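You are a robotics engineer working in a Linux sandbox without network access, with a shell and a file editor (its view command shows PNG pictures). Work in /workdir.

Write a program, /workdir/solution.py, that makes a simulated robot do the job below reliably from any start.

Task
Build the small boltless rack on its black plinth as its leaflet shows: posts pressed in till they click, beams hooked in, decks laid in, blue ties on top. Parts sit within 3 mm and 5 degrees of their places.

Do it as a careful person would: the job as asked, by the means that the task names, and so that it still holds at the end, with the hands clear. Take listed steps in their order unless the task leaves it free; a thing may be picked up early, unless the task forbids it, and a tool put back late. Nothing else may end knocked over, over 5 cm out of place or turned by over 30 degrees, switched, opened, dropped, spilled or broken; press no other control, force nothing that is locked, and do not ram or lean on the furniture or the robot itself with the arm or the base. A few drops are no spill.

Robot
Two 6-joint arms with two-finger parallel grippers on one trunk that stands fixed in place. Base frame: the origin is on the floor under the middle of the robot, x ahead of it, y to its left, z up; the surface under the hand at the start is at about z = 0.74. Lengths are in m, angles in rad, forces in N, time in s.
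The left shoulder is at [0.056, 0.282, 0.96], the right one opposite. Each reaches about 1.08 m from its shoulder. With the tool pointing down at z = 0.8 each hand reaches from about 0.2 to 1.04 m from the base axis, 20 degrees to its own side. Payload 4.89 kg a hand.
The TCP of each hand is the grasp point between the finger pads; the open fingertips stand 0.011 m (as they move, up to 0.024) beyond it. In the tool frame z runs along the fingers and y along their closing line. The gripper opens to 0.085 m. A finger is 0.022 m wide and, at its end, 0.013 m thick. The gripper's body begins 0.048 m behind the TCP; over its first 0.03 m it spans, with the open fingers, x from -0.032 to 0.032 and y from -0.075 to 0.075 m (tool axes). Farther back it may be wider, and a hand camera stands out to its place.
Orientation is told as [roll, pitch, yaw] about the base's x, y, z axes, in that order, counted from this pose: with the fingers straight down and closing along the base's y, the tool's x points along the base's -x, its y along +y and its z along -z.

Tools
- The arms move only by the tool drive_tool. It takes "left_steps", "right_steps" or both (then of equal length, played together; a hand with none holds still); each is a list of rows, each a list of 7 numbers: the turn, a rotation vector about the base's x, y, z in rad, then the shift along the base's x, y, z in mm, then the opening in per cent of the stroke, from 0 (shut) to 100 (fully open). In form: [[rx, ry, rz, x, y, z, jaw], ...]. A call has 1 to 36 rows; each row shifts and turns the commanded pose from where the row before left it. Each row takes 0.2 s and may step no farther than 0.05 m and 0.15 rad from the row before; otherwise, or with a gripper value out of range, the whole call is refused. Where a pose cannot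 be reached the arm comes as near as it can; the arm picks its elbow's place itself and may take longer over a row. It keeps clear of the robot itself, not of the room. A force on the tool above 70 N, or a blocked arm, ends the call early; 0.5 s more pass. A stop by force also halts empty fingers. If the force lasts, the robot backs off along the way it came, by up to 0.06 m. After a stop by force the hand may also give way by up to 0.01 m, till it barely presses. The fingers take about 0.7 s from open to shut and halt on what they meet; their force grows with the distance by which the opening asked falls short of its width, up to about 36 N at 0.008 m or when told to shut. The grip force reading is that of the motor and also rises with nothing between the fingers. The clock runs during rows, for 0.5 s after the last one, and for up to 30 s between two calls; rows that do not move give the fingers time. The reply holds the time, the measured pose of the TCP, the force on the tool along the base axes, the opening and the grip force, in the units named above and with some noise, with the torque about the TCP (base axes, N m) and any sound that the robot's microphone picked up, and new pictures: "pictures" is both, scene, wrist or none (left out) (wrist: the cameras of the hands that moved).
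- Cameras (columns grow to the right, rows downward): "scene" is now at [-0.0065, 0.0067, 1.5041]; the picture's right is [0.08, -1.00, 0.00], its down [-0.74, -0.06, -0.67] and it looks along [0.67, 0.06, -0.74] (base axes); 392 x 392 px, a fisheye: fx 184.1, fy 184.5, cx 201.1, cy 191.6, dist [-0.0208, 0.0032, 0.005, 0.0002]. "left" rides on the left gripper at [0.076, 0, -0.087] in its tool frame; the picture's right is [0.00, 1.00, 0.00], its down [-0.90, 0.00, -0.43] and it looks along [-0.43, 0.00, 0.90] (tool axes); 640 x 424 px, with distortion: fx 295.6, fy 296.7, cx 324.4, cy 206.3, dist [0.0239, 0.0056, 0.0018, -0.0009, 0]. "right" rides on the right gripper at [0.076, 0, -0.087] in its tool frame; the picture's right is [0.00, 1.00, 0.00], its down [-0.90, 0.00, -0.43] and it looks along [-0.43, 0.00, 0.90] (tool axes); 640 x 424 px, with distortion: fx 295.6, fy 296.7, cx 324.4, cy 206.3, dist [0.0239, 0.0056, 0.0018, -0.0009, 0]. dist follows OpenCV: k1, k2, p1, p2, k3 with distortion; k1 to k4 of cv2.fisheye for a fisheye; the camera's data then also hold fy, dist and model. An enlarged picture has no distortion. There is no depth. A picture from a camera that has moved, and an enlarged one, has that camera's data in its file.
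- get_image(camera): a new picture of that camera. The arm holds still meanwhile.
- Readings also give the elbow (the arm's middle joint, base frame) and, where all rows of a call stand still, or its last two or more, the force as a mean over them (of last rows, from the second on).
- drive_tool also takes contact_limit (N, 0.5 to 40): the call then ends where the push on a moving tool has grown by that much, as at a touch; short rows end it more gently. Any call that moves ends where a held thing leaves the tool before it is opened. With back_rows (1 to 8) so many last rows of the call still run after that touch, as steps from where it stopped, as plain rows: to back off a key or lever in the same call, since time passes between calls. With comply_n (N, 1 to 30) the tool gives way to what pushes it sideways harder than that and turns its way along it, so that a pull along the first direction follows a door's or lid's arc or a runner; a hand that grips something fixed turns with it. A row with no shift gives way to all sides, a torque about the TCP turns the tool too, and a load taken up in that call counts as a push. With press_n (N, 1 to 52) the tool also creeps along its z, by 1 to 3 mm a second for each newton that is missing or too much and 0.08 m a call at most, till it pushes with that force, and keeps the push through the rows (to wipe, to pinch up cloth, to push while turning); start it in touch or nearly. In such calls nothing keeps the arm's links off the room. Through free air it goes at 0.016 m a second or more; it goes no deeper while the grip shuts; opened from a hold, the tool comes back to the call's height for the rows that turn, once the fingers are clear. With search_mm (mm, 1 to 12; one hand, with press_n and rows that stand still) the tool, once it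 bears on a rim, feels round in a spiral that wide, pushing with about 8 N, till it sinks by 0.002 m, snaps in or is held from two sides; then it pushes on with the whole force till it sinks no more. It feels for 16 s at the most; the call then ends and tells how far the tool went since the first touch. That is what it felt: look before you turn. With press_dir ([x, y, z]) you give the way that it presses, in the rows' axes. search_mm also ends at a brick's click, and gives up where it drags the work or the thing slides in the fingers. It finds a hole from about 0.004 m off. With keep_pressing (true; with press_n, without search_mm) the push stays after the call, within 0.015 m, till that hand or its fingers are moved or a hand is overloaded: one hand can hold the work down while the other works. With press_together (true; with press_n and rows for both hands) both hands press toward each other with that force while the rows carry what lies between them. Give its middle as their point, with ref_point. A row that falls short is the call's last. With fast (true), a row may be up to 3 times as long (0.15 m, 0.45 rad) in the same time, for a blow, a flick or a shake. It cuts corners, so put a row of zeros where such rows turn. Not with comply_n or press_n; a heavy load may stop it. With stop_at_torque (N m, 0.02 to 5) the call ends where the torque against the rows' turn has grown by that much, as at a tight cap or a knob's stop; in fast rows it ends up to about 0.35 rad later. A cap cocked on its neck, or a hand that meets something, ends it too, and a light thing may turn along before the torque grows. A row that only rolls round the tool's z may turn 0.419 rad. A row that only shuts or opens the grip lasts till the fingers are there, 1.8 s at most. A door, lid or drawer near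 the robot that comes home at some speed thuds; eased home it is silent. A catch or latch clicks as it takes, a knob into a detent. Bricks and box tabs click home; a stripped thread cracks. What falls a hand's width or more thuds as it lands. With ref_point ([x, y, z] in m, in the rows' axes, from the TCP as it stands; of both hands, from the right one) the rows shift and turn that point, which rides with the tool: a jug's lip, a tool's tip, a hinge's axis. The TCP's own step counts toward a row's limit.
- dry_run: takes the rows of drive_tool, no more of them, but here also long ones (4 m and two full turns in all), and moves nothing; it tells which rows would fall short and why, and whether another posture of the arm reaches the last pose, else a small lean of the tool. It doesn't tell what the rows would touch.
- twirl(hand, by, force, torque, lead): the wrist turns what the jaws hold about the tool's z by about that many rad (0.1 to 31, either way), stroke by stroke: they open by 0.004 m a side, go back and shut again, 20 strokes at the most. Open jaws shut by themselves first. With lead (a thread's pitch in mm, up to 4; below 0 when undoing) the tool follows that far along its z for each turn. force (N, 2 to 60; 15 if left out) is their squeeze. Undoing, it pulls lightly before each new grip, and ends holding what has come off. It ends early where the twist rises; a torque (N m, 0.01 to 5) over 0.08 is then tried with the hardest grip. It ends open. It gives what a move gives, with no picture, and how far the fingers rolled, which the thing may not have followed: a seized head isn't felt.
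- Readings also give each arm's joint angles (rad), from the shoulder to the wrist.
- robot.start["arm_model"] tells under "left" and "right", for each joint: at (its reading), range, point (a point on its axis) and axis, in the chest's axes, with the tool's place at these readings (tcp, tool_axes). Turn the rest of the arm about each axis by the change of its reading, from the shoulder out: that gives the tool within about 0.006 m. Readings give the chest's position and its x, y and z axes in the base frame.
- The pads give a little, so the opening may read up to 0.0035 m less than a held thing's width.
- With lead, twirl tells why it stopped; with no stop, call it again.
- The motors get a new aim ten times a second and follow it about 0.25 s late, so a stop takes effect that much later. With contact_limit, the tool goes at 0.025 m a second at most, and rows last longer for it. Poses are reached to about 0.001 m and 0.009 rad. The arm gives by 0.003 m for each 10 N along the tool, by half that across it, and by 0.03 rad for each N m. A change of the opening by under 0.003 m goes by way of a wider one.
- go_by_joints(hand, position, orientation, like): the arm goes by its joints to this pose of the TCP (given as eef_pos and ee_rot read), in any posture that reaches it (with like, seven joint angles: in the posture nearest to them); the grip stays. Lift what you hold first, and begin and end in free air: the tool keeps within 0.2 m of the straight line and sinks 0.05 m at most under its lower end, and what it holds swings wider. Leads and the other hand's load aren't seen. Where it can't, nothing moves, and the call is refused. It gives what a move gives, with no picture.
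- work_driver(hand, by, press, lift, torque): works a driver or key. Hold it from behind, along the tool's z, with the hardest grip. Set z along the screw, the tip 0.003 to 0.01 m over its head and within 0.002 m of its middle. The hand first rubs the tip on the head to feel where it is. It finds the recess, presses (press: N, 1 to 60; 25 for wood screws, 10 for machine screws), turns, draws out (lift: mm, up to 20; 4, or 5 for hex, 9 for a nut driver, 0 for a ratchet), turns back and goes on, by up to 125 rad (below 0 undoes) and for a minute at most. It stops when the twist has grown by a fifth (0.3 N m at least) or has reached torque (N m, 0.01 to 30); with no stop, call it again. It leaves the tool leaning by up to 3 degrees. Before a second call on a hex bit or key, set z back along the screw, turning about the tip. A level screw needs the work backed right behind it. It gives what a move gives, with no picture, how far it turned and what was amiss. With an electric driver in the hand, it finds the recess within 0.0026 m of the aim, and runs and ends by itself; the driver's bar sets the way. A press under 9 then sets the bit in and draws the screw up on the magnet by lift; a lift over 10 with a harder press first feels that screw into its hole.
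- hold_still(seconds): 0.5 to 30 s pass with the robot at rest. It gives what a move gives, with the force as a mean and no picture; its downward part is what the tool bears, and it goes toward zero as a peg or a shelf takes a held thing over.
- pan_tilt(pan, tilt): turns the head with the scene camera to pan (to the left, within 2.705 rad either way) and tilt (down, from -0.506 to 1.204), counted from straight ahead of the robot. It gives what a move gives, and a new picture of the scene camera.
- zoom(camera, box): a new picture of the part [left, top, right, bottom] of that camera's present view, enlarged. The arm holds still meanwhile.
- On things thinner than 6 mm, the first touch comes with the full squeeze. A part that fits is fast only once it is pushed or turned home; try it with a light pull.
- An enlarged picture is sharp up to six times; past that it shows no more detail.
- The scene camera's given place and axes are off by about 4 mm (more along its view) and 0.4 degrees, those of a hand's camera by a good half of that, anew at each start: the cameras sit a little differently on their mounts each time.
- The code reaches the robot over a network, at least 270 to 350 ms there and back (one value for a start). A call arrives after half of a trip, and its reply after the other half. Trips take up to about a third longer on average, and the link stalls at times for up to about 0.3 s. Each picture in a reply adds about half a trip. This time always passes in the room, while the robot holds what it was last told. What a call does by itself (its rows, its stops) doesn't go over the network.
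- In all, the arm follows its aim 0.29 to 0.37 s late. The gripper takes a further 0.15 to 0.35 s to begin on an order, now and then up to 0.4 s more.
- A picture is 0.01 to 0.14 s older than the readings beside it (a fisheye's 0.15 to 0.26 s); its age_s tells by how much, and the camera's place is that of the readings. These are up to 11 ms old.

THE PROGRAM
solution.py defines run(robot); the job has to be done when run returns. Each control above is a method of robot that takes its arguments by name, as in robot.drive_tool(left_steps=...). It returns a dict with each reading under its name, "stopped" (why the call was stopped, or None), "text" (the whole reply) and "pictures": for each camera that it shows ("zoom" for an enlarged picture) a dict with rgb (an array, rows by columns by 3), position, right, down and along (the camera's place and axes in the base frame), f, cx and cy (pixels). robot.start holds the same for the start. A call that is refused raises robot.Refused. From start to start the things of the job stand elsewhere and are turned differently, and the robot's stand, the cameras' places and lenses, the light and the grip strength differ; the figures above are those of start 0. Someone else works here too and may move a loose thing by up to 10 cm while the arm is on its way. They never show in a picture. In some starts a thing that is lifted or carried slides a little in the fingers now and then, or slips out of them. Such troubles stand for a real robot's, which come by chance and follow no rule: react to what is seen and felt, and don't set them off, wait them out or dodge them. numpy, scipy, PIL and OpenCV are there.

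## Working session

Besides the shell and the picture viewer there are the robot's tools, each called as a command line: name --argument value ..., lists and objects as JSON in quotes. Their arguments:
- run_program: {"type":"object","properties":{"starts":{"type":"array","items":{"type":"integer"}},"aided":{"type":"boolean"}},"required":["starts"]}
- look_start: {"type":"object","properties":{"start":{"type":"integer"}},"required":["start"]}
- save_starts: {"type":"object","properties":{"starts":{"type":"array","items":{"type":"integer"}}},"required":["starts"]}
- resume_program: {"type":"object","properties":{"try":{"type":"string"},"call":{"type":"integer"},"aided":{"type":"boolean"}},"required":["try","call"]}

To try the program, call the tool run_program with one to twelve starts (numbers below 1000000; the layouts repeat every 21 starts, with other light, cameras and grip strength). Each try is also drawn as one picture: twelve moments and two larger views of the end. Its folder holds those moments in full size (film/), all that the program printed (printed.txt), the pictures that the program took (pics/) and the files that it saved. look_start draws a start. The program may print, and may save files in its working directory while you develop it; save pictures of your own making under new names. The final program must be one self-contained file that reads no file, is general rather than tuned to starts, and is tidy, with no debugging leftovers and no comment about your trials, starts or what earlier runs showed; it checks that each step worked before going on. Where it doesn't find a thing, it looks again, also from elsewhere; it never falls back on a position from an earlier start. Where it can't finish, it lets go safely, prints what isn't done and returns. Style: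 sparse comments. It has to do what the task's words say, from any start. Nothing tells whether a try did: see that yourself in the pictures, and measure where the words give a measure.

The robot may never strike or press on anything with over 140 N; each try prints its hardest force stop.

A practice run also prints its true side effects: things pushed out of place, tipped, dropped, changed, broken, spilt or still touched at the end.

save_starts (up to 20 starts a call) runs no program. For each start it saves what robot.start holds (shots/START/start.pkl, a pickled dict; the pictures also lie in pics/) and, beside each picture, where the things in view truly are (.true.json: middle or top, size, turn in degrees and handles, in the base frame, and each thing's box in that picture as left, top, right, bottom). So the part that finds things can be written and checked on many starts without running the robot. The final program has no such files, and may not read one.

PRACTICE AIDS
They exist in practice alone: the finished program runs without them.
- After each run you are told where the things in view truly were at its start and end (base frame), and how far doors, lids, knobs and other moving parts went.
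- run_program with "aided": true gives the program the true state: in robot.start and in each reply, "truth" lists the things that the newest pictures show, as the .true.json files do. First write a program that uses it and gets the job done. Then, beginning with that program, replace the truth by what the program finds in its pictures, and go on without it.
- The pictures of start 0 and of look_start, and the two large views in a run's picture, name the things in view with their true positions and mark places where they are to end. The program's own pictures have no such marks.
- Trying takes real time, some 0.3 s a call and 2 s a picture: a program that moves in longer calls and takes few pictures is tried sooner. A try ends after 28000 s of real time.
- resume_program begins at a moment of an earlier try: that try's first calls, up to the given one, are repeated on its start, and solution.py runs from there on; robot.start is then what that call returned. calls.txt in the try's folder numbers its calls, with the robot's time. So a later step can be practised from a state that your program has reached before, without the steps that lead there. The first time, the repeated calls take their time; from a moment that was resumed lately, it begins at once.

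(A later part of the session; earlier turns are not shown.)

```bash
cd /workdir; cat src/10_geom.py src/20_shapes.py src/30_vision.py
```

```text
"""Builds the small boltless rack on its plinth, as its leaflet shows."""
import copy
import itertools
from collections import Counter, namedtuple
from contextlib import suppress
from types import SimpleNamespace

import cv2
import numpy as np
from scipy import ndimage
from scipy.optimize import linear_sum_assignment
from scipy.sparse.csgraph import dijkstra
from scipy.spatial.distance import cdist
from scipy.spatial.transform import Rotation

MM = 1e-3
DEG = np.pi / 180
X, Y, Z = np.eye(3)
HANDS = ('left', 'right')


# ---------------------------------------------------------------- poses

def pose(position=(0, 0, 0), rotation=np.eye(3)):
    T = np.zeros(np.broadcast_shapes(np.shape(position)[:-1], np.shape(rotation)[:-2]) + (4, 4))
    T[..., :3, :3], T[..., :3, 3], T[..., 3, 3] = rotation, position, 1
    return T


def turn(vector):
    return Rotation.from_rotvec(vector).as_matrix()


def turn_of(R):
    return Rotation.from_matrix(R).as_rotvec()


def inverse(T):
    back = np.swapaxes(T[..., :3, :3], -1, -2)
    return pose(-(back @ T[..., :3, 3:])[..., 0], back)


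def apply(T, points):
    return points @ np.swapaxes(T[..., :3, :3], -1, -2) + (T[:3, 3] if T.ndim == 2 else T[..., None, :3, 3])


def shifted(T, by):
    return pose(T[..., :3, 3] + by, T[..., :3, :3])


def turned(T, vector, about):
    R = turn(vector)
    return pose(about - R @ about, R) @ T


def dot(a, b):
    return np.einsum('...i,...i', a, b)


def norm(v):
    return np.sqrt(dot(v, v))


def unit(v):
    return v / np.maximum(norm(v), 1e-12)[..., None]


def heading(v):
    return np.arctan2(v[1], v[0])


def flat_pose(x, y, z, yaw):
    return pose((x, y, z), turn(Z * yaw))


def gap(A, B):
    """Distance and angle between two poses."""
    return norm(A[:3, 3] - B[:3, 3]), norm(turn_of(A[:3, :3].T @ B[:3, :3]))


def between(A, B, step=4 * MM):
    """Poses on the straight way from A to B, without A."""
    shift, spin = B[:3, 3] - A[:3, 3], turn_of(B[:3, :3] @ A[:3, :3].T)
    count = max(1, int(np.ceil(max(norm(shift), 0.2 * norm(spin)) / step)))
    shares = np.arange(1, count + 1)[:, None] / count
    return pose(A[:3, 3] + shares * shift, turn(shares * spin) @ A[:3, :3])

# ---------------------------------------------------------------- shapes

def box(x, y, z, rounding=0.0):
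    """A box in mm; a single number stands for a size centred on zero."""
    spans = [(-s / 2, s / 2) if np.isscalar(s) else sorted(s) for s in (x, y, z)]
    return np.r_[np.array(spans).T.ravel(), rounding] * MM


class Shape:
    """A union of boxes, with sample points along its real edges."""

    def __init__(self, boxes, spacing=3.0, colours=0):
        self.boxes = boxes = np.c_[np.array(boxes)[:, :7], np.broadcast_to(colours, len(boxes))]
        self.low, self.high = boxes[:, :3], boxes[:, 3:6]
        self.middle = (self.low.min(0) + self.high.max(0)) / 2
        self.half = self.high.max(0) - self.middle
        self.radius = norm(self.half)
        rows = []
        for b, axis, s1, s2 in itertools.product(boxes, range(3), (-1, 1), (-1, 1)):
            t, n1, n2 = np.roll(np.eye(3), -axis, 0) * [[1], [s1], [s2]]
            half = (b[3:6] - b[:3]) / 2
            length = 2 * half[axis] - 2.4 * MM
            count = int(np.ceil(length / (spacing * MM)))
            for along in ((np.arange(count) + 0.5) / max(count, 1) - 0.5) * length:
                rows.append(np.r_[b[:3] + half + half * (n1 + n2) + t * along, t, n1, n2, b[6:]])
        rows = np.array(rows)
        p, n1, n2 = rows[:, :3], rows[:, 6:9], rows[:, 9:12]
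        covered = [self.distance(p + 0.1 * MM * n) < 0 for n in (n1 - n2, n2 - n1, n1 + n2)]
        rows = rows[~np.any(covered, 0)]
        self.points, self.tangent, self.side1, self.side2 = np.split(rows[:, :12], 4, 1)
        self.rounding, self.colours = rows[:, 12:13], rows[:, 13].astype(int)

    def distance(self, points):
        p = points.reshape(-1, 3).T.copy()
        q = np.maximum(self.low[..., None] - p, p - self.high[..., None])
        return (np.sqrt((np.maximum(q, 0) ** 2).sum(1)) + np.minimum(q.max(1), 0)).min(0).reshape(points.shape[:-1])

    def hides(self, eye, points):
        """Which points lie behind this shape as seen from the eye."""
        ray = (points - eye).T.copy()
        ray[np.abs(ray) < 1e-9] = 1e-9
        a, b = (self.low - eye)[..., None] / ray, (self.high - eye)[..., None] / ray
        enter, leave = np.minimum(a, b).max(1), np.maximum(a, b).min(1)
        return ((enter < leave) & (enter < 1) & (leave > 0)).any(0)


SIGNS = (-1, 1)
TABLE_Z = 0.74
POST_LENGTH = 205 * MM
POCKET_TOPS = (94, 164)
SOCKET_X, SOCKET_Y = 110, 52
PLINTH_TOP, SOCKET_TOP = 16, 38

BOXES = {
    'plinth': [box(260, 140, (4, PLINTH_TOP), 1.2)] +
              [box((sx * SOCKET_X - 11.3, sx * SOCKET_X + 11.3), (sy * SOCKET_Y - 13.3, sy * SOCKET_Y + 13.3),
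                   (PLINTH_TOP, SOCKET_TOP), 0.3) for sx in SIGNS for sy in SIGNS],
    'post': [box(16, 20, (0, 205), 1.4)] +
            [box((s * 8, s * 17.4), 13.6, (top - 17.5, top), 0.3) for s in SIGNS for top in POCKET_TOPS],
    'beam': [box(203, 10, (13, 27), 0.8)] + [box((s * 95.5, s * 101.5), 8, (0, 13), 0.8) for s in SIGNS],
    'deck': [box(180, 114, (8, 11), 0.4), box(172, 92, (0, 8), 1.5), box(4, 100, (11, 35), 1.0)],
    'tie': [box(22, 130, (12, 21), 1.0)] + [box(21.5, (s * 39, s * 64.8), (0, 12), 0.3) for s in SIGNS],
}
KINDS = list(BOXES)
SHAPES = {kind: Shape(BOXES[kind], 3.5, i) for i, kind in enumerate(KINDS)}


class Part:
    def __init__(self, kind, T):
        self.kind, self.shape, self.pose = kind, SHAPES[kind], T
        self.merit = 1.0
        self.start_afresh()

    def start_afresh(self):
        """Forgets which grasps failed and what the fingers bumped into round the part."""
        self.shunned, self.bumps = 0.0, []

    @property
    def middle(self):
        return apply(self.pose, self.shape.middle)

    @property
    def solid(self):
        return self.shape, self.pose


def fingertip(width):
    """How far the fingertips stand beyond the TCP at this opening."""
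    return np.sqrt(0.0575 ** 2 - (width / 2 - 0.0057) ** 2) - 0.033


def hand_outline(width):
    """Boxes in the tool frame that cover what the hand hides from a camera."""
    w, tip = width / MM / 2, fingertip(width) / MM
    boxes = [box(76, 76, (-250, -62)), box(40, 60, (-62, -46))]
    for s in SIGNS:
        boxes += [box(23, (s * (w - 0.3), s * (w + 8.5)), (tip - 39, tip + 0.5)),
                  box(19, (s * (w + 2), s * (w + 15)), (tip - 45, tip - 4)),
                  box(30, (s * (w + 2), s * (w + 33)), (tip - 60, tip - 34)),
                  box(40, (s * min(w + 1, 8), s * (w + 17)), (-90, tip - 42)),
                  box(30, (s * 50, s * 76), (-90, -22))]
    return Shape(boxes, 1e3)


# ---------------------------------------------------------------- pictures and model fitting

CAMERA_IN_TOOL = pose((0.0757, 0.0, -0.087), turn(-0.4452 * Y) @ turn(90 * DEG * Z))


class Camera:
    """Holds how a camera sits on its mount, compared with its given place."""

    def __init__(self, place_error, turn_error):
        self.error = self.expected = np.zeros(6)
        self.spread = np.repeat([turn_error, place_error], 3)
        self.table_tone, self.settled = None, False

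    def settle(self):
        self.expected, self.spread, self.settled = self.error, np.repeat([0.0006, 0.0003], 3), True

    @property
    def correction(self):
        return pose(self.error[3:], turn(self.error[:3]))


def given_pose(picture):
    axes = np.c_[picture['right'], picture['down'], picture['along']]
    return pose(picture['position'], Rotation.from_matrix(axes).as_matrix())


def ramp(value, zero, one):
    return np.clip((value - zero) / (one - zero), 0, 1)


def tones(rgb):
    logs = np.log(rgb + 4)
    return np.stack([logs[..., 0] - logs[..., 1], logs[..., 2] - logs[..., 1], logs.mean(-1)], -1)


class View:
    def __init__(self, picture, camera, screens=(), balls=np.zeros((0, 4))):
        self.camera, self.screens, self.balls = camera, list(screens), balls
        self.given = given_pose(picture)
        self.focal = np.array([picture['f'], picture.get('fy', picture['f'])])
        self.centre = np.array([picture['cx'], picture['cy']])
        self.lens = picture.get('dist', np.zeros(4))
        self.fisheye = picture.get('model') == 'fisheye'
        self.rgb = np.asarray(picture['rgb'], np.float32)
        self.size = np.array(self.rgb.shape[1::-1])
        self.slopes, self.colours = {}, None

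    @property
    def pose(self):
        return self.given @ self.camera.correction

    def project(self, points):
        """Pixels of points in the base frame, and which of them are in the picture."""
        q = apply(inverse(self.pose), points)
        x, y = np.moveaxis(q[..., :2] / np.maximum(q[..., 2:], 1e-3), -1, 0)
        r2, k = x * x + y * y, self.lens
        if self.fisheye:
            a = np.arctan(np.sqrt(r2))
            scale = a * np.polyval(np.r_[k[3::-1], 1], a * a) / np.sqrt(r2 + 1e-12)
            x, y = x * scale, y * scale
        else:
            scale = 1 + k[0] * r2 + k[1] * r2 * r2
            x, y = (x * scale + 2 * k[2] * x * y + k[3] * (r2 + 2 * x * x),
                    y * scale + 2 * k[3] * x * y + k[2] * (r2 + 2 * y * y))
        uv = np.stack([x, y], -1) * self.focal + self.centre
        return uv, (q[..., 2] > 0.02) & np.all((uv > 2) & (uv < self.size - 3), -1)

    def hidden(self, points, others=()):
        eye = self.pose[:3, 3]
        centres, radii = self.balls[:, :3] - eye, self.balls[:, 3]
        along = unit(points - eye) @ centres.T
        mask = ((dot(centres, centres) - along ** 2 < radii ** 2) & (along > 0) &
                (along < norm(points - eye)[:, None])).any(1)
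        for shape, T in self.screens + [(p.shape, p.pose) for p in others]:
            back = inverse(T)
            e, q = apply(back, eye), apply(back, points)
            ray = q - e
            t = np.clip(ray @ (shape.middle - e) / np.sum(ray * ray, 1), 0, 1)
            near = norm(e + t[:, None] * ray - shape.middle) < shape.radius
            mask[near] |= shape.hides(e, q[near])
        return mask

    def likeness(self, uv):
        """How much these pixels look like each kind of part and, last, like the table."""
        if self.colours is None:
            red, blue, light = np.moveaxis(tones(cv2.GaussianBlur(self.rgb, (0, 0), 0.7)) - self.camera.table_tone, -1, 0)
            grey = ramp(blue - red, 0.03, 0.1) * ramp(blue - red, 0.5, 0.35)
            cool = grey * ramp(blue - red, 0.07, 0.15)
            self.colours = np.dstack([cool * ramp(light, -0.4, -0.6),
                                      grey * ramp(light, 0.35, 0.05) * ramp(light, -1.4, -0.6),
                                      ramp(red, 0.33, 0.45),
                                      cool * ramp(light, -0.6, -0.35),
                                      ramp(blue, 0.25, 0.4) * ramp(blue + 0.6 * red, 0.12, 0.25),
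                                      ramp(np.hypot(red, blue), 0.08, 0.04) * ramp(light, -0.8, -0.5)]).astype(np.float32)
        u, v = np.moveaxis(np.clip(uv + 0.5, 0, self.size - 1).astype(int), -1, 0)
        return self.colours[v, u]

    def edge_strength(self, uv, normal, blur):
        """Contrast across the given directions, less the contrast along them."""
        if blur not in self.slopes:
            smooth = cv2.GaussianBlur(self.rgb, (0, 0), blur)
            light = cv2.GaussianBlur(self.rgb.mean(2), (0, 0), 8 * blur + 4)[..., None] + 25
            self.slopes[blur] = [cv2.Scharr(smooth, -1, *d, scale=np.hypot(blur, 0.8) / 32) / light
                                 for d in ((1, 0), (0, 1))]
        gx, gy = (sample(g, uv) for g in self.slopes[blur])
        nx, ny = normal[..., :1], normal[..., 1:]
        return norm(gx * nx + gy * ny) - 0.7 * norm(gy * nx - gx * ny)


def sample(image, uv):
    flat = uv.reshape(-1, 2).astype(np.float32)
    padded = np.resize(flat, (len(flat) // 512 + 1, 512, 2))
    values = cv2.remap(image, padded, None, cv2.INTER_LINEAR, borderMode=cv2.BORDER_REPLICATE)
    return values.reshape((-1,) + image.shape[2:])[:len(flat)].reshape(uv.shape[:-1] + image.shape[2:])


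class Edges:
    """The edge points of a part that a view shows, with their pixels and outward pixel normals."""

    def __init__(self, view, part, others):
        shape, T = part.solid
        eye = apply(inverse(T), view.pose[:3, 3])
        sight = unit(eye - shape.points)
        facing = np.array([dot(sight, shape.side1), dot(sight, shape.side2)])
        outline = facing.min(0) < 0.08
        corner = unit(shape.side1 + shape.side2)
        across = unit(np.cross(shape.tangent, sight))
        across *= np.where(dot(across, corner) < 0, -1, 1)[:, None]
        points = apply(T, shape.points + shape.rounding * (np.where(outline[:, None], across, corner) - shape.side1 - shape.side2))
        uv, keep = view.project(points)
        keep &= (facing.max(0) > 0.08) & (np.abs(dot(sight, shape.tangent)) < 0.97)
        keep[keep] = ~shape.hides(eye, (shape.points + 0.3 * MM * corner)[keep])
        keep[keep] = ~view.hidden(points[keep], [p for p in others if p is not part])
        self.view, self.points, self.uv = view, points[keep], uv[keep]
        self.outline, self.colours = outline[keep], shape.colours[keep]
        along, out = view.project(self.points + MM * np.array([shape.tangent, across])[:, keep] @ T[:3, :3].T)[0] - self.uv
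        normal = unit(along)[:, ::-1] * [1, -1]
        self.normal = normal * np.where(dot(normal, out) < 0, -1, 1)[:, None]

    def search(self, reach):
        """Looks across each edge point, up to reach (m); gives pixel offsets, their trust and the search width."""
        view, normal, rows = self.view, self.normal[:, None], np.arange(len(self.uv))
        scale = view.focal[0] / apply(inverse(view.pose), self.points)[:, 2]
        width = np.clip(reach * scale, 1.5, 40)
        blur = float(np.clip(2.0 ** np.round(np.log2(np.median(width) / 6)), 0.5, 4))
        steps = np.linspace(-1, 1, 25)
        probes = self.uv[:, None] + (width[:, None] * steps)[..., None] * normal
        strength = view.edge_strength(probes, normal, blur)
        aside = normal * np.maximum(1.5 * MM * scale, 1.6)[:, None, None]
        inner, outer = (view.likeness(probes + s * aside)[rows, :, self.colours] for s in SIGNS)
        fitting = np.where(self.outline[:, None], 0.15 + 0.85 * inner * (1 - 0.5 * outer), 0.15 + 0.25 * np.minimum(inner, outer))
        mid = strength[:, 1:-1]
        peaks = (mid >= strength[:, :-2]) & (mid > strength[:, 2:]) & (mid > 0)
        merit = np.where(peaks, np.sqrt(np.abs(mid)) * (fitting * np.exp(-1.5 * steps ** 2))[:, 1:-1], 0)
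        best = merit.argmax(1) + 1
        a, b, c = (strength[rows, best + k] for k in (-1, 0, 1))
        fine = np.clip(0.5 * (a - c) / np.minimum(a - 2 * b + c, -1e-9), -0.5, 0.5)
        trust = np.where(merit.max(1) > 0, b * b / (b * b + 0.02 ** 2), 0) * fitting[rows, best]
        return (steps[best] + fine / 12) * width, trust, width


def fit(parts, views, reaches, freedom, others=(), cameras=()):
    """Moves the parts (and corrects the cameras) till their edges lie on those in the views.

    freedom(part) gives how far each may turn about and shift along the base's axes, or a 6x6 stiffness.
    """
    count = 6 * (len(parts) + len(cameras))
    moved = np.zeros(count)
    stiffness = np.zeros((count, count))
    for i, spread in enumerate([freedom(p) for p in parts] + [c.spread for c in cameras]):
        stiffness[6 * i:6 * i + 6, 6 * i:6 * i + 6] = spread if np.ndim(spread) == 2 else np.diag(1 / spread ** 2)
    moved[6 * len(parts):] = np.ravel([c.error - c.expected for c in cameras])
    for reach in reaches:
        rows, offsets, trusts, widths = [], [], [], []
        for view, (i, part) in itertools.product(views, enumerate(parts)):
            edges = Edges(view, part, {*parts, *others})
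            if len(edges.uv) < 5:
                continue
            offset, trust, width = edges.search(reach * MM)
            T, points, normal = view.pose, edges.points, edges.normal
            q = apply(inverse(T), points)
            pull = np.c_[normal, -np.sum(normal * q[:, :2], 1) / q[:, 2]] * view.focal[0] / q[:, 2:]
            push = pull @ T[:3, :3].T
            J = np.zeros((len(q), count))
            J[:, 6 * i:6 * i + 6] = np.c_[np.cross(points - part.middle, push), push]
            if view.camera in cameras:
                k = 6 * (len(parts) + list(cameras).index(view.camera))
                J[:, k:k + 6] = -np.c_[np.cross(q, pull), pull]
            noise = np.hypot(1.0, 0.5 * MM * view.focal[0] / q[:, 2])
            rows.append(J)
            offsets.append(offset)
            trusts.append(trust / noise ** 2)
            widths.append(width)
        if not rows:
            return
        J, offset, trust, width = (np.concatenate(v) for v in (rows, offsets, trusts, widths))
        step = np.zeros(count)
        for tolerance in (0.8, 0.45, 0.3):
            weight = trust / (1 + ((offset - J @ step) / (tolerance * width)) ** 2) ** 2
            step = np.linalg.solve((J.T * weight) @ J + stiffness, (J.T * weight) @ offset - stiffness @ moved)
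        moved += step
        for part, s in zip(parts, step.reshape(-1, 6)):
            part.pose = shifted(turned(part.pose, s[:3], part.middle), s[3:])
        for camera, s in zip(cameras, step.reshape(-1, 6)[len(parts):]):
            camera.error = camera.error + s


def edge_support(part, views, others=()):
    """The share of the part's visible edges that the views bear out, and how many points that rests on."""
    good = total = 0.0
    for view in views:
        edges = Edges(view, part, others)
        if len(edges.uv) >= 5:
            offset, trust, width = edges.search(1.5 * MM)
            good += np.sum(trust * np.exp(-(offset / (0.55 * width)) ** 2))
            total += np.where(edges.outline, 1, 0.4).sum()
    return good / max(total, 1e-9), total


def free(_):
    return np.repeat([0.3, 0.03], 3)


def level(_):
    return np.array([1e-5, 1e-5, 0.3, 0.03, 0.03, 0.003])


def on_table(_):
    return np.array([1e-5, 1e-5, 0.1, 0.01, 0.01, 1e-4])


def stiffness_in(frame, part, spread):
    """Stiffness for a part that may turn about and shift along the axes of this frame."""
    R = frame[:3, :3].T
    to_frame = np.block([[R, np.zeros((3, 3))], [R @ np.cross(frame[:3, 3] - part.middle, np.eye(3)), R]])
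    return to_frame.T @ np.diag(1 / np.array(spread) ** 2) @ to_frame


def pinched(part, tool):
    """Between the pads a part may slide and swivel in their plane."""
    return stiffness_in(tool, part, [0.01, 0.06, 0.01, 0.004, 0.0007, 0.004])


def seated(part):
    """In the rack a part may stand too high or aslant; a deck may also lie too far along the beams."""
    play = {'post': [0, 0, 0, 0, 0], 'beam': [0, 1, 0, 0, 0], 'deck': [1, 1, 0, 1, 0], 'tie': [1, 0, 0, 0, 0]}[part.kind]
    return stiffness_in(part.pose, part, np.where(play + [1], 0.01, np.repeat([1e-4, 1e-5], 3)))
```

```bash
cd /workdir; cat src/40_body.py src/50_grasps.py src/60_robot.py
```

```text
# ---------------------------------------------------------------- reach, clearance and paths

TOOL_DOWN = np.diag([-1.0, 1.0, -1.0])
UPPER_ARM, FOREARM, WRIST_ASIDE, WRIST_LINK, TOOL_LENGTH = 0.425, 0.392, 0.134, 0.1, 0.242
LINK_RADII = np.array([0.06] * 4 + [0.065] + [0.047] * 6 + [0.058] * 2 + [0.056] * 3 + [0.05] * 2)
CLUTTER_Z = TABLE_Z + 0.045
OVER_TABLE_X = 0.7
FAR = 0.06


def linkage(side, T):
    """For tool poses: the reach to spare (below zero: not reached), the last joint's heading, the links' balls."""
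    base = np.array([0.06, 0.42 * side, 0.96])
    x, z = T[:, :3, 0], T[:, :3, 2]
    wrist = T[:, :3, 3] - TOOL_LENGTH * z
    out = np.hypot(*(wrist - base).T[:2])
    swing = heading((wrist - base).T) + side * np.arcsin(np.minimum(WRIST_ASIDE / out, 1))
    ahead = np.stack([np.cos(swing), np.sin(swing), 0 * swing], 1)
    inward = -side * np.cross(Z, ahead)
    link = unit(np.cross(z, -side * inward))
    knee = wrist - WRIST_LINK * link
    joint = knee - WRIST_ASIDE * inward
    span = norm(joint - base)
    rise = np.arcsin((joint - base)[:, 2] / span) + np.arccos(
        np.clip((UPPER_ARM ** 2 + span ** 2 - FOREARM ** 2) / (2 * UPPER_ARM * span), -1, 1))
    elbow = base + UPPER_ARM * (np.cos(rise)[:, None] * ahead + np.sin(rise)[:, None] * Z)
    roll = np.arctan2(dot(np.cross(link, x), z), -dot(link, x))
    spare = np.min([UPPER_ARM + FOREARM - span, 0.3 * (2.98 - np.abs(roll)), out - 0.24, dot(joint - base, ahead) - 0.15,
                    0.3 * (0.92 - np.abs(dot(z, inward))), 0.3 * (0.75 + dot(z, ahead)), 0.3 * (0.4 - z[:, 2])], 0)
    balls = [base + t * (elbow - base) + 0.138 * inward for t in (0.4, 0.6, 0.8, 1)] + [elbow]
    balls += [elbow + t * (joint - elbow) for t in np.arange(1, 7) / 7] + [joint - 0.015 * inward, joint + 0.06 * inward]
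    balls += [knee - 0.022 * link, knee + 0.04 * link, wrist - 0.022 * z, wrist + 0.03 * z, wrist + 0.07 * z]
    return spare, swing + roll, np.stack(balls, 1)


def hand_balls(width):
    """Balls (x, y, z, radius) in the tool frame that fill the hand."""
    w, tip = width / MM / 2, fingertip(width) / MM
    knuckle = np.array([w + 25.5, tip - 51])
    crank = np.array([55.2, -63.5]) + np.array([6.9, -23.8]) * width / 0.085
    balls = [(0, 0, -80, 32), (0, 0, -92, 40), (0, 0, -120, 41), (0, 0, -145, 41),
             (84, 0, -96, 25), (55, 0, -122, 20), (-40, 0, -98, 25)]
    for sx, sy in itertools.product(SIGNS, SIGNS):
        balls += [(4.5 * sx, sy * (w + 6.5), tip - back, 6.5) for back in (6.5, 16, 26, 36)]
        balls += [(8 * sx, sy * (w + out), tip - 3, 3) for out in (3, 8)]
        balls += [(4 * sx, sy * y, z, 11) for y, z in ((w + 15, tip - 40), knuckle, (knuckle + crank) / 2, crank)]
        balls += [(9 * sx, sy * (w / 2 + 10), tip / 2 - 61, 12)]
    return np.array(balls) * MM


def distance_to(things, points, radii):
    """The least gap between each row of balls and the things, given as (shape, pose) or as balls."""
    flat, radii = points.reshape(-1, 3), np.broadcast_to(radii, points.shape[:-1]).ravel()
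    least, reach, columns = np.full(len(flat), FAR), radii + FAR, flat.T.copy()
    for thing in things:
        if isinstance(thing, tuple):
            shape, T = thing
            local = T[:3, :3].T @ (columns - T[:3, 3:])
            near = (np.abs(local - shape.middle[:, None]) - shape.half[:, None]).max(0) < reach
            gaps = shape.distance(local.T[near])
        else:
            low, high = (thing[:, :3] - thing[:, 3:]).min(0), (thing[:, :3] + thing[:, 3:]).max(0)
            near = np.maximum(low[:, None] - columns, columns - high[:, None]).max(0) < reach
            gaps = (cdist(flat[near], thing[:, :3]) - thing[:, 3]).min(1)
        least[near] = np.minimum(least[near], gaps - radii[near])
    return least.reshape(points.shape[:-1]).min(-1)


class Body:
    """An arm with its fingers at some opening, perhaps with a load given as (shape, pose in the tool)."""

    def __init__(self, side, width, load=None):
        self.side, self.hand, self.laden = side, hand_balls(width), bool(load)
        if load:
            points = apply(load[1], load[0].points[::3])
            self.hand = np.r_[self.hand, np.c_[points, 0 * points[:, 0]]]
        self.radii = np.r_[self.hand[:, 3], LINK_RADII]

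    def balls(self, T):
        return np.c_[np.r_[apply(T, self.hand[:, :3]), linkage(self.side, T[None])[2][0]], self.radii]

    def room(self, T, solids, zones=()):
        """For each tool pose: the gap to the solids and table, the gap to the zones of clutter, the spare reach."""
        spare, _, links = linkage(self.side, T)
        hand = apply(T, self.hand[:, :3])
        points = np.concatenate([hand, links], 1)
        lowest = (points[..., 2] - self.radii).min(1)
        own = norm(hand[:, 4:5] - links[:, 7:13]).min(1) - 0.085
        return np.c_[np.min([distance_to(solids, points, self.radii), lowest - TABLE_Z, own], 0),
                     np.minimum(distance_to(zones, points, self.radii), lowest - CLUTTER_Z), spare]


def coordinates(side, T):
    """Place, tilt and unwound spin of a tool pose; straight lines in these suit the wrist."""
    axis = np.cross(-Z, T[:3, 2])
    tilt = unit(axis) * np.arctan2(norm(axis), -T[2, 2])
    spin = heading((turn(-tilt) @ T[:3, :3] @ TOOL_DOWN)[:, 0])
    spin += 2 * np.pi * np.round((linkage(side, T[None])[1][0] - spin) / (2 * np.pi))
    return np.r_[T[:3, 3], tilt[:2], spin]


def poses_at(c):
    return pose(c[:, :3], turn(c[:, 3:] * [1, 1, 0]) @ turn(c[:, 3:] * Z) @ TOOL_DOWN)


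class PathFinder:
    """Grows trees of straight moves from both ends till they meet.

    The margin wanted tapers off near the ends. A load is kept over the table if that can be done.
    """

    SCALE = np.array([1, 1, 1, 0.2, 0.2, 0.12])

    def __init__(self, body, start, goal, solids, zones):
        self.room = lambda c: body.room(poses_at(c), solids, zones)
        self.ends = np.array([coordinates(body.side, T) for T in (start, goal)])
        self.end_room, self.wanted = self.room(self.ends), 0.0
        self.brink = min(OVER_TABLE_X, self.ends[:, 0].min() - 0.02) * body.laden

    def length(self, move):
        return norm(move * self.SCALE)

    def line(self, a, b):
        return np.linspace(a, b, 2 + int(self.length(b - a) / 0.007))

    def advance(self, a, b):
        """The last free point on the line from a to b."""
        c = self.line(a, b)
        for stride in (6, 1):
            away = self.length(c[::stride, None] - self.ends)[..., None]
            need = (self.end_room - 1.5 * MM + away * [4 * self.wanted, 0.2, 0.05]).min(1)
            tight = (self.room(c[::stride]) < np.minimum(need, [self.wanted, 0.015, 0.008])).any(1)
            tight |= (c[::stride, 0] < self.brink) & (self.wanted > 0.01)
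            if tight.any():
                c = c[:max(1, (tight.argmax() - 1) * stride + 1)]
        return c[-1]

    def joined(self, a, b):
        return self.length(self.advance(a, b) - b) < 1e-9

    def grow(self, tree, rng):
        """Adds a branch: one that backs out of a tight place, or one toward a random pose."""
        if rng.random() < 0.6:
            route = tree[int(len(tree) * rng.random() ** 2)]
            ways = np.array([Z, -poses_at(route[-1][None])[0, :3, 2], -X, rng.normal(size=3)])
            shift = rng.uniform(0, 0.2, 4) * (rng.random(4) < [0.6, 0.3, 0.3, 0.2]) @ ways
            target = route[-1] + np.r_[shift, rng.normal(size=3) * 0.3 * (rng.random(3) < 0.25)]
        else:
            target = self.ends[0] + rng.random(6) * (self.ends[1] - self.ends[0])
            target += (rng.normal(size=6) + [-0.5, 0, 1.2, 0, 0, 0]) * [0.08, 0.08, 0.08, 0.2, 0.2, 0.25]
            route = min(tree, key=lambda r: self.length(r[-1] - target))
        point = self.advance(route[-1], target)
        return route + [point] if self.length(point - route[-1]) > 0.01 else None

    def route(self, tries, rng):
        trees = [[[end]] for end in self.ends]
        if self.joined(*self.ends):
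            return self.ends
        for i in range(tries):
            own, other = trees[i % 2], trees[1 - i % 2]
            branch = self.grow(own, rng)
            if branch:
                own.append(branch)
                nearest = min(other, key=lambda r: self.length(r[-1] - branch[-1]))
                if self.joined(nearest[-1], branch[-1]):
                    return (branch + nearest[::-1])[::1 - 2 * (i % 2)]
        return None

    def straighten(self, route):
        points = np.concatenate([self.line(a, b)[:-1:5] for a, b in zip(route, route[1:])] + [route[-1:]])
        kept, i = [points[0]], 0
        while i < len(points) - 1:
            i = next(j for j in range(len(points) - 1, i, -1) if j == i + 1 or self.joined(points[i], points[j]))
            kept.append(points[i])
        return kept

    def paced(self, a, b):
        c = self.line(a, b)
        pace = np.clip(0.7 * ndimage.minimum_filter1d(self.room(c)[:, 0], 5), 0.006, 0.03)
        time = np.r_[0, np.cumsum(self.length((c[1] - c[0]) * [1, 1, 1, 1.3, 1.3, 2]) / pace[1:])]
        ticks = np.r_[np.linspace(0, time[-1], 2 + int(time[-1]))[1:], time[-1]]
        return a + np.outer(np.interp(ticks, time, np.linspace(0, 1, len(c))), b - a)

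    def path(self, rng):
        """Tool poses from start to goal, spaced closer where there is less room; None if there is no way."""
        for self.wanted, tries in ((0.03, 100), (0.016, 400), (0.008, 1200)):
            route = self.route(tries, rng)
            if route is not None:
                route = self.straighten(self.straighten(route)[::-1])[::-1]
                return poses_at(np.concatenate([self.paced(a, b) for a, b in zip(route, route[1:])]))
        return None


# ---------------------------------------------------------------- grasps and places

JAW_ROOM = 13 * MM
BACK_OFF = 40 * MM
LIFT = 28 * MM
HALF_TURN = pose(rotation=turn(np.pi * Z))

Way = namedtuple('Way', 'poses cost jaw_room twist', defaults=(0, JAW_ROOM, 0 * Z))


class Grasps:
    """All the ways to hold one kind of part: tool poses in its frame, widths, costs."""

    def __init__(self, kind, families):
        found = []
        for closing, width, straight, points, angles, family_cost in families:
            shut = hand_balls((width + 1) * MM)
            for (point, point_cost), angle, spin in itertools.product(points, angles, SIGNS):
                z = turn(closing * angle * DEG) @ straight
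                R = np.c_[np.cross(spin * closing, z), spin * closing, z]
                for depth, depth_cost in ((11, 0), (7, 0.25), (3.5, 0.7), (0, 2)):
                    G = pose(np.array(point) * MM + z * (depth * MM - fingertip(width * MM)), R)
                    shaken = shifted(G, 2.5 * MM * np.array([0 * z, z, R[:, 0], -R[:, 0]]))
                    if distance_to([(SHAPES[kind], np.eye(4))], apply(shaken, shut[:, :3]), shut[:, 3]).min() > 0:
                        found.append((G, width * MM, family_cost + point_cost + depth_cost))
        self.poses, self.widths, self.costs = (np.array(v) for v in zip(*found))


def one_grasp(G, width):
    return SimpleNamespace(poses=G[None], widths=np.array([width]))


def spots(axis, base, offsets, scale):
    return [(np.array(base) + axis * s, (s / scale) ** 2) for s in offsets]


AROUND = range(-180, 180, 15)
UPRIGHT = (-55, -45, -36, -28, -20, -10, 0, 10, 20, 28, 36, 45, 55)
POST_SPOTS = [((0, 0, 188), 0), ((0, 0, 120), 0.3), ((0, 0, 50), 1.0), ((0, 0, 17), 1.2)]
GRASPS = {
    'post': Grasps('post', [(X, 16, -Z, POST_SPOTS, AROUND, 0), (Y, 20, -Z, POST_SPOTS, AROUND, 0.1)]),
    'beam': Grasps('beam', [(Y, 10, -Z, spots(X, (0, 0, 20), range(-66, 67, 22), 50), UPRIGHT, 0),
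                            (Y, 10, Z, spots(X, (0, 0, 20), (-45, 0, 45), 90), (-30, 0, 30), 1),
                            *[(Z, 14, s * Y, spots(X, (0, 0, 20), (-50, -25, 0, 25, 50), 90), (-40, -20, 0, 20, 40), 1)
                              for s in SIGNS]]),
    'deck': Grasps('deck', [(X, 4, -Z, spots(Y, (0, 0, 26), (-32, -16, 0, 16, 32), 30), UPRIGHT, 0)]),
    'tie': Grasps('tie', [(X, 22, -Z, spots(Y, (0, 0, 16), (-44, -22, 0, 22, 44), 35), UPRIGHT, 0),
                          (X, 22, Z, spots(Y, (0, 0, 9), (-48, -24, 0, 24, 48), 60), (-45, -30, -15, 0, 15, 30, 45), 1),
                          *[(Z, 9, s * X, spots(Y, (0, 0, 16.5), (-20, 0, 20), 60), (-30, 0, 30), 1) for s in SIGNS]]),
}


def pushers(point):
    """Tool poses in which the lowest edge of the shut fingers lies on the point."""
    R = np.array([turn(tilt * DEG * axis) @ turn(spin * DEG * Z) @ TOOL_DOWN
                  for spin in range(0, 360, 90) for axis in (X, Y) for tilt in range(-45, 46, 15)])
    balls = hand_balls(0)
    bottoms = apply(pose(rotation=R), balls[:, :3]) - balls[:, 3:] * Z
    lowest = bottoms[..., 2:] < bottoms[..., 2:].min(1, keepdims=True) + 0.3 * MM
    return SimpleNamespace(poses=pose(point - (bottoms * lowest).sum(1) / lowest.sum(1), R), widths=np.zeros(len(R)))


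class Slot:
    """A part's place in the plinth's frame (y away from the robot) and its way in, as offsets in mm."""

    def __init__(self, name, kind, place, way):
        self.name, self.kind = f'{name} {kind}', kind
        self.pose, self.way = pose(np.array(place) * MM), np.array(way) * MM

    def behind(self, other):
        return self.pose[0, 3] == other.pose[0, 3] and self.pose[1, 3] > other.pose[1, 3]


def rack_steps():
    """The leaflet's steps in order."""
    ends, rows = (('left', -SOCKET_X), ('right', SOCKET_X)), (('far', SOCKET_Y), ('near', -SOCKET_Y))
    steps = [[Slot(f'{row} {end}', 'post', (x, y, PLINTH_TOP), [(0, -8, 44), (0, 0, 28)]) for row, y in rows for end, x in ends]]
    beam_way, deck_way = [(0, -40, 24), (0, -20, 20), (0, 0, 18)], [(0, -135, 28), (0, -50, 24), (0, 0, 14)]
    for tier, top in zip(('lower', 'upper'), POCKET_TOPS):
        steps.append([Slot(f'{tier} {row}', 'beam', (0, y, PLINTH_TOP + top - 13), beam_way) for row, y in rows])
        steps.append([Slot(tier, 'deck', (0, 0, PLINTH_TOP + top + 6), deck_way)])
    return steps + [[Slot(end, 'tie', (x, 0, PLINTH_TOP + 193), [(0, 0, 32), (0, 0, 17)]) for end, x in ends]]


def grips(way, grasps):
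    """The tool poses along a way for these grasps, twisted about the fingertips."""
    poses, R = np.array([T @ grasps for T in way.poses]), turn(way.twist)
    to_tips = 18 * MM * poses[..., :3, 2]
    return pose(poses[..., :3, 3] + to_tips - to_tips @ R.T, R @ poses[..., :3, :3])


def rate(side, grasps, way, solids, zones):
    """The cost of each grasp for letting go or taking hold at the way's first pose and carrying along the rest."""
    at, *onward = grips(way, grasps.poses)
    poses = np.array([shifted(at, -share * BACK_OFF * at[:, :3, 2]) for share in (0, 0.5, 1)] + onward)
    spare, _, links = linkage(side, poses.reshape(-1, 4, 4))
    spare, bulk = spare.reshape(len(poses), -1).min(0), hand_balls(0)[:7]
    above = np.c_[apply(at, bulk[:, :3])[..., 2] - bulk[:, 3], links[:len(at), :, 2] - LINK_RADII].min(1) - CLUTTER_Z
    gaps = np.where((spare > 3 * MM) & (above > -0.02), FAR, -1)
    for width, (i, T) in itertools.product(np.unique(grasps.widths), enumerate(poses)):
        left = np.flatnonzero((gaps > MM) & (grasps.widths == width))
        if len(left):
            body = Body(side, width + way.jaw_room * (i < 3))
            gaps[left] = np.minimum(gaps[left], body.room(T[left], solids)[:, 0])
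            above[left] = np.minimum(above[left], distance_to(zones, apply(T[left], bulk[:, :3]), bulk[:, 3]))
    cost = (2 * np.clip(1 - spare / 0.025, 0, 1) ** 2 + 3 * np.clip(1 - gaps / 0.011, 0, 1) ** 2 +
            np.clip(1 - above / 0.01, 0, 6) + 1 + at[:, 2, 2] + 0.15 * (1 + at[:, 0, 0]))
    return np.where(gaps > MM, cost, np.inf)


def room_to_turn(kind, way, grasps, solids):
    """For each grasp, whether the part is free to follow the way's twist."""
    twisted = np.r_[grips(way, grasps)[0] @ inverse(grasps), way.poses[:1]]
    gaps = distance_to(solids, apply(twisted, CORES[kind][0]), 0)
    return gaps[:-1] > min(gaps[-1], 14 * MM) - 2 * MM


def best_rates(side, kind, ways, solids, zones):
    """For each grasp the least cost over the ways, and the way that has it."""
    grasps = GRASPS[kind]
    costs = np.full((len(ways), len(grasps.costs)), np.inf)
    for i, way in enumerate(ways):
        if np.min(costs + grasps.costs) + 2.5 > way.cost:
            costs[i] = rate(side, grasps, way, solids, zones) + way.cost
            left = np.flatnonzero(np.isfinite(costs[i]))
            if way.twist.any() and len(left):
                costs[i, left[~room_to_turn(kind, way, grasps.poses[left], solids)]] = np.inf
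    return costs.min(0), [ways[i] for i in costs.argmin(0)]


def ways_out(part):
    """Ways to lift a part; one that is not in a holder may also turn or roll a little as the fingers shut."""
    upright, along = part.pose[2, 2] > 0.99, part.pose[:3, :3] @ LONG_AXES[part.kind]
    if upright:
        axes = [along if part.kind == 'beam' else Z] * int(part.pose[2, 3] < TABLE_Z + 4 * MM)
    else:
        axes = [along, Z]
    twists = [(Z, 0)] + [(axis, s * a) for a in (8, 16, 26) for axis in axes for s in SIGNS if part.kind != 'deck']
    poses = [part.pose, shifted(part.pose, LIFT * Z)]
    return [Way(poses, abs(a) * 0.3, JAW_ROOM + abs(a) * 0.6 * MM, axis * a * DEG) for axis, a in twists]


def ways_in(slot, plinth):
    """Ways into a slot, from the seat backwards; a beam at the end of the reach may go in leaning."""
    ways = []
    for lean, flip in itertools.product((0, 4, 8, 12) if slot.kind == 'beam' else (0,), (np.eye(4), HALF_TURN)):
        seat = slot.pose @ turned(np.eye(4), X * lean * DEG, 8 * MM * Z) @ flip
        ways.append(Way([plinth @ shifted(seat, by) for by in (0 * Z, *slot.way[::-1])], lean * 0.3))
    return ways


BACKDROP = Shape([box((-110, 380), (150, 400), (0, 110)), box((-110, 380), (185, 400), (0, 280)),
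                  box(2400, (340, 500), (0, 1200))], 1e3)


# ---------------------------------------------------------------- the robot

STROKE = 0.085


class Trouble(Exception):
    """A step did not go as planned."""


class Arm:
    def __init__(self, rig, name):
        self.rig, self.name, self.side = rig, name, 1 if name == 'left' else -1
        self.camera = Camera(0.0025, 0.004)
        self.wide = View(rig.reply['pictures'][name], self.camera)
        self.bias = np.zeros((2, 3))
        self.learn_bias(rig.reply['pictures'][name], 1)
        self.aim, self.opening = self.tool, STROKE
        self.load = self.held = None
        self.trail = []

    def reading(self, what):
        return np.array(self.rig.reply[f'{self.name}_{what}'])

    @property
    def tool(self):
        R = Rotation.from_euler('xyz', self.reading('ee_rot')).as_matrix() @ TOOL_DOWN
        return pose(self.reading('eef_pos') + self.bias[0], turn(self.bias[1]) @ R)

    @property
    def width(self):
        return float(np.clip(self.reading('grip_width'), 0, STROKE))

    @property
    def force(self):
        known = f'{self.name}_mean force' in self.rig.reply
        return self.reading('mean force' if known else 'contact_force')

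    @property
    def body(self):
        return Body(self.side, self.width, self.load and (self.load.shape, self.held))

    def learn_bias(self, picture, share):
        """Ties the readings to the frame in which the pictures are given."""
        seen, read = given_pose(picture) @ inverse(CAMERA_IN_TOOL), self.tool
        self.bias += share * np.array([seen[:3, 3] - read[:3, 3], turn_of(seen[:3, :3] @ read[:3, :3].T)])

    def send(self, steps, still=0, **options):
        """Plays rows of (turn, shift); gives the reason if they were cut short."""
        rows = [[*map(float, s[:3]), *map(float, s[3:] / MM), 100 * self.opening / STROKE]
                for s in [*steps, *np.zeros((still, 6))]]
        stop = short = None
        for i in range(0, len(rows), 36):
            self.rig.call('drive_tool', **{f'{self.name}_steps': rows[i:i + 36]}, **options)
            if self.load:
                self.load.pose = self.tool @ self.held
            stop, short = self.rig.reply['stopped'], short or 'out of reach' in self.rig.reply['text']
            if stop:
                break
        if stop or short:
            self.aim = self.tool
        return stop

    def follow(self, poses, **options):
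        steps = [np.r_[turn_of(B[:3, :3] @ A[:3, :3].T), B[:3, 3] - A[:3, 3]] for A, B in zip([self.aim, *poses], poses)]
        self.aim = poses[-1]
        return self.send(steps, **options)

    def slide(self, goal, step=8 * MM, **options):
        return self.follow(between(self.aim, goal, step), **options)

    def trim(self, point, tolerance=0.9 * MM):
        """Takes out what the arm is off its aim, judged at a point given in the tool frame."""
        for _ in range(3):
            tool = self.tool
            spin = turn_of(self.aim[:3, :3] @ tool[:3, :3].T)
            shift = apply(self.aim, point) - apply(tool, point)
            if norm(shift) > 0.012 or norm(spin) > 0.06:
                self.aim = tool
                raise Trouble(f'the {self.name} arm fell short of its aim')
            if norm(shift) < tolerance and norm(spin) < 6 * tolerance:
                return
            self.send([0.7 * np.r_[spin, self.aim[:3, 3] - tool[:3, 3]]], still=1)

    def set_jaws(self, opening):
        self.opening = float(np.clip(opening, 0, STROKE))
        self.send([], still=2)

    def look(self):
        self.send([], still=1, pictures='wrist')
        picture = self.rig.reply['pictures'][self.name]
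        self.learn_bias(picture, 0.6)
        return self.rig.view(picture, self)


class Rig:
    """The robot with its newest readings."""

    def __init__(self, robot):
        self.robot, self.reply, self.heard = robot, robot.start, ''
        self.arms = [Arm(self, name) for name in HANDS]
        self.head = Camera(0.005, 0.007)
        self.cameras = [self.head] + [arm.camera for arm in self.arms]
        self.scene = self.view(robot.start['pictures']['scene'])

    def call(self, tool, **arguments):
        try:
            reply = getattr(self.robot, tool)(**arguments)
        except self.robot.Refused as refusal:
            raise Trouble(f'{tool} was refused: {refusal}') from None
        if 'left_eef_pos' in reply:
            self.reply = reply
        self.heard += ''.join(line for line in reply['text'].split('\n') if 'heard' in line or 'leant on' in line)
        return reply

    @property
    def clicks(self):
        """How many posts have clicked in and not popped out again."""
        return self.heard.count('snap') - self.heard.count('pop')

    def other(self, arm):
        return self.arms[arm is self.arms[0]]

    def view(self, picture, owner=None):
        """Wraps a picture together with the parts of the robot that may block it."""
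        screens = [(hand_outline(arm.width), arm.tool) for arm in self.arms]
        balls = [Body(arm.side, arm.width).balls(arm.tool) for arm in self.arms if arm is not owner]
        balls = np.concatenate([b[b[:, 3] > 0.015] for b in balls])
        return View(picture, owner.camera if owner else self.head, screens, balls)

    def turn_head(self, target):
        sight = target - self.scene.pose[:3, 3]
        reply = self.call('pan_tilt', pan=float(heading(sight)), tilt=float(np.arccos(np.hypot(*unit(sight)[:2]))))
        self.scene = self.view(reply['pictures']['scene'])
        return self.scene

    def zoom(self, points, owner=None):
        """An enlarged picture round the points, from the head or from a hand; None if they are out of its sight."""
        wide = copy.copy(self.scene if owner is None else owner.wide)
        if owner:
            wide.given = owner.tool @ CAMERA_IN_TOOL
        uv, inside = wide.project(points)
        if inside.mean() < 0.5:
            return None
        low, high = uv[inside].min(0), uv[inside].max(0)
        half = wide.size / 2 * np.clip(np.max((high - low) / wide.size), 1 / 6, 0.8)
        centre = np.clip((low + high) / 2, half, wide.size - half)
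        frame = [int(v) for v in np.r_[centre - half, centre + half]]
        return self.view(self.call('zoom', camera=owner.name if owner else 'scene', box=frame)['pictures']['zoom'], owner)
```

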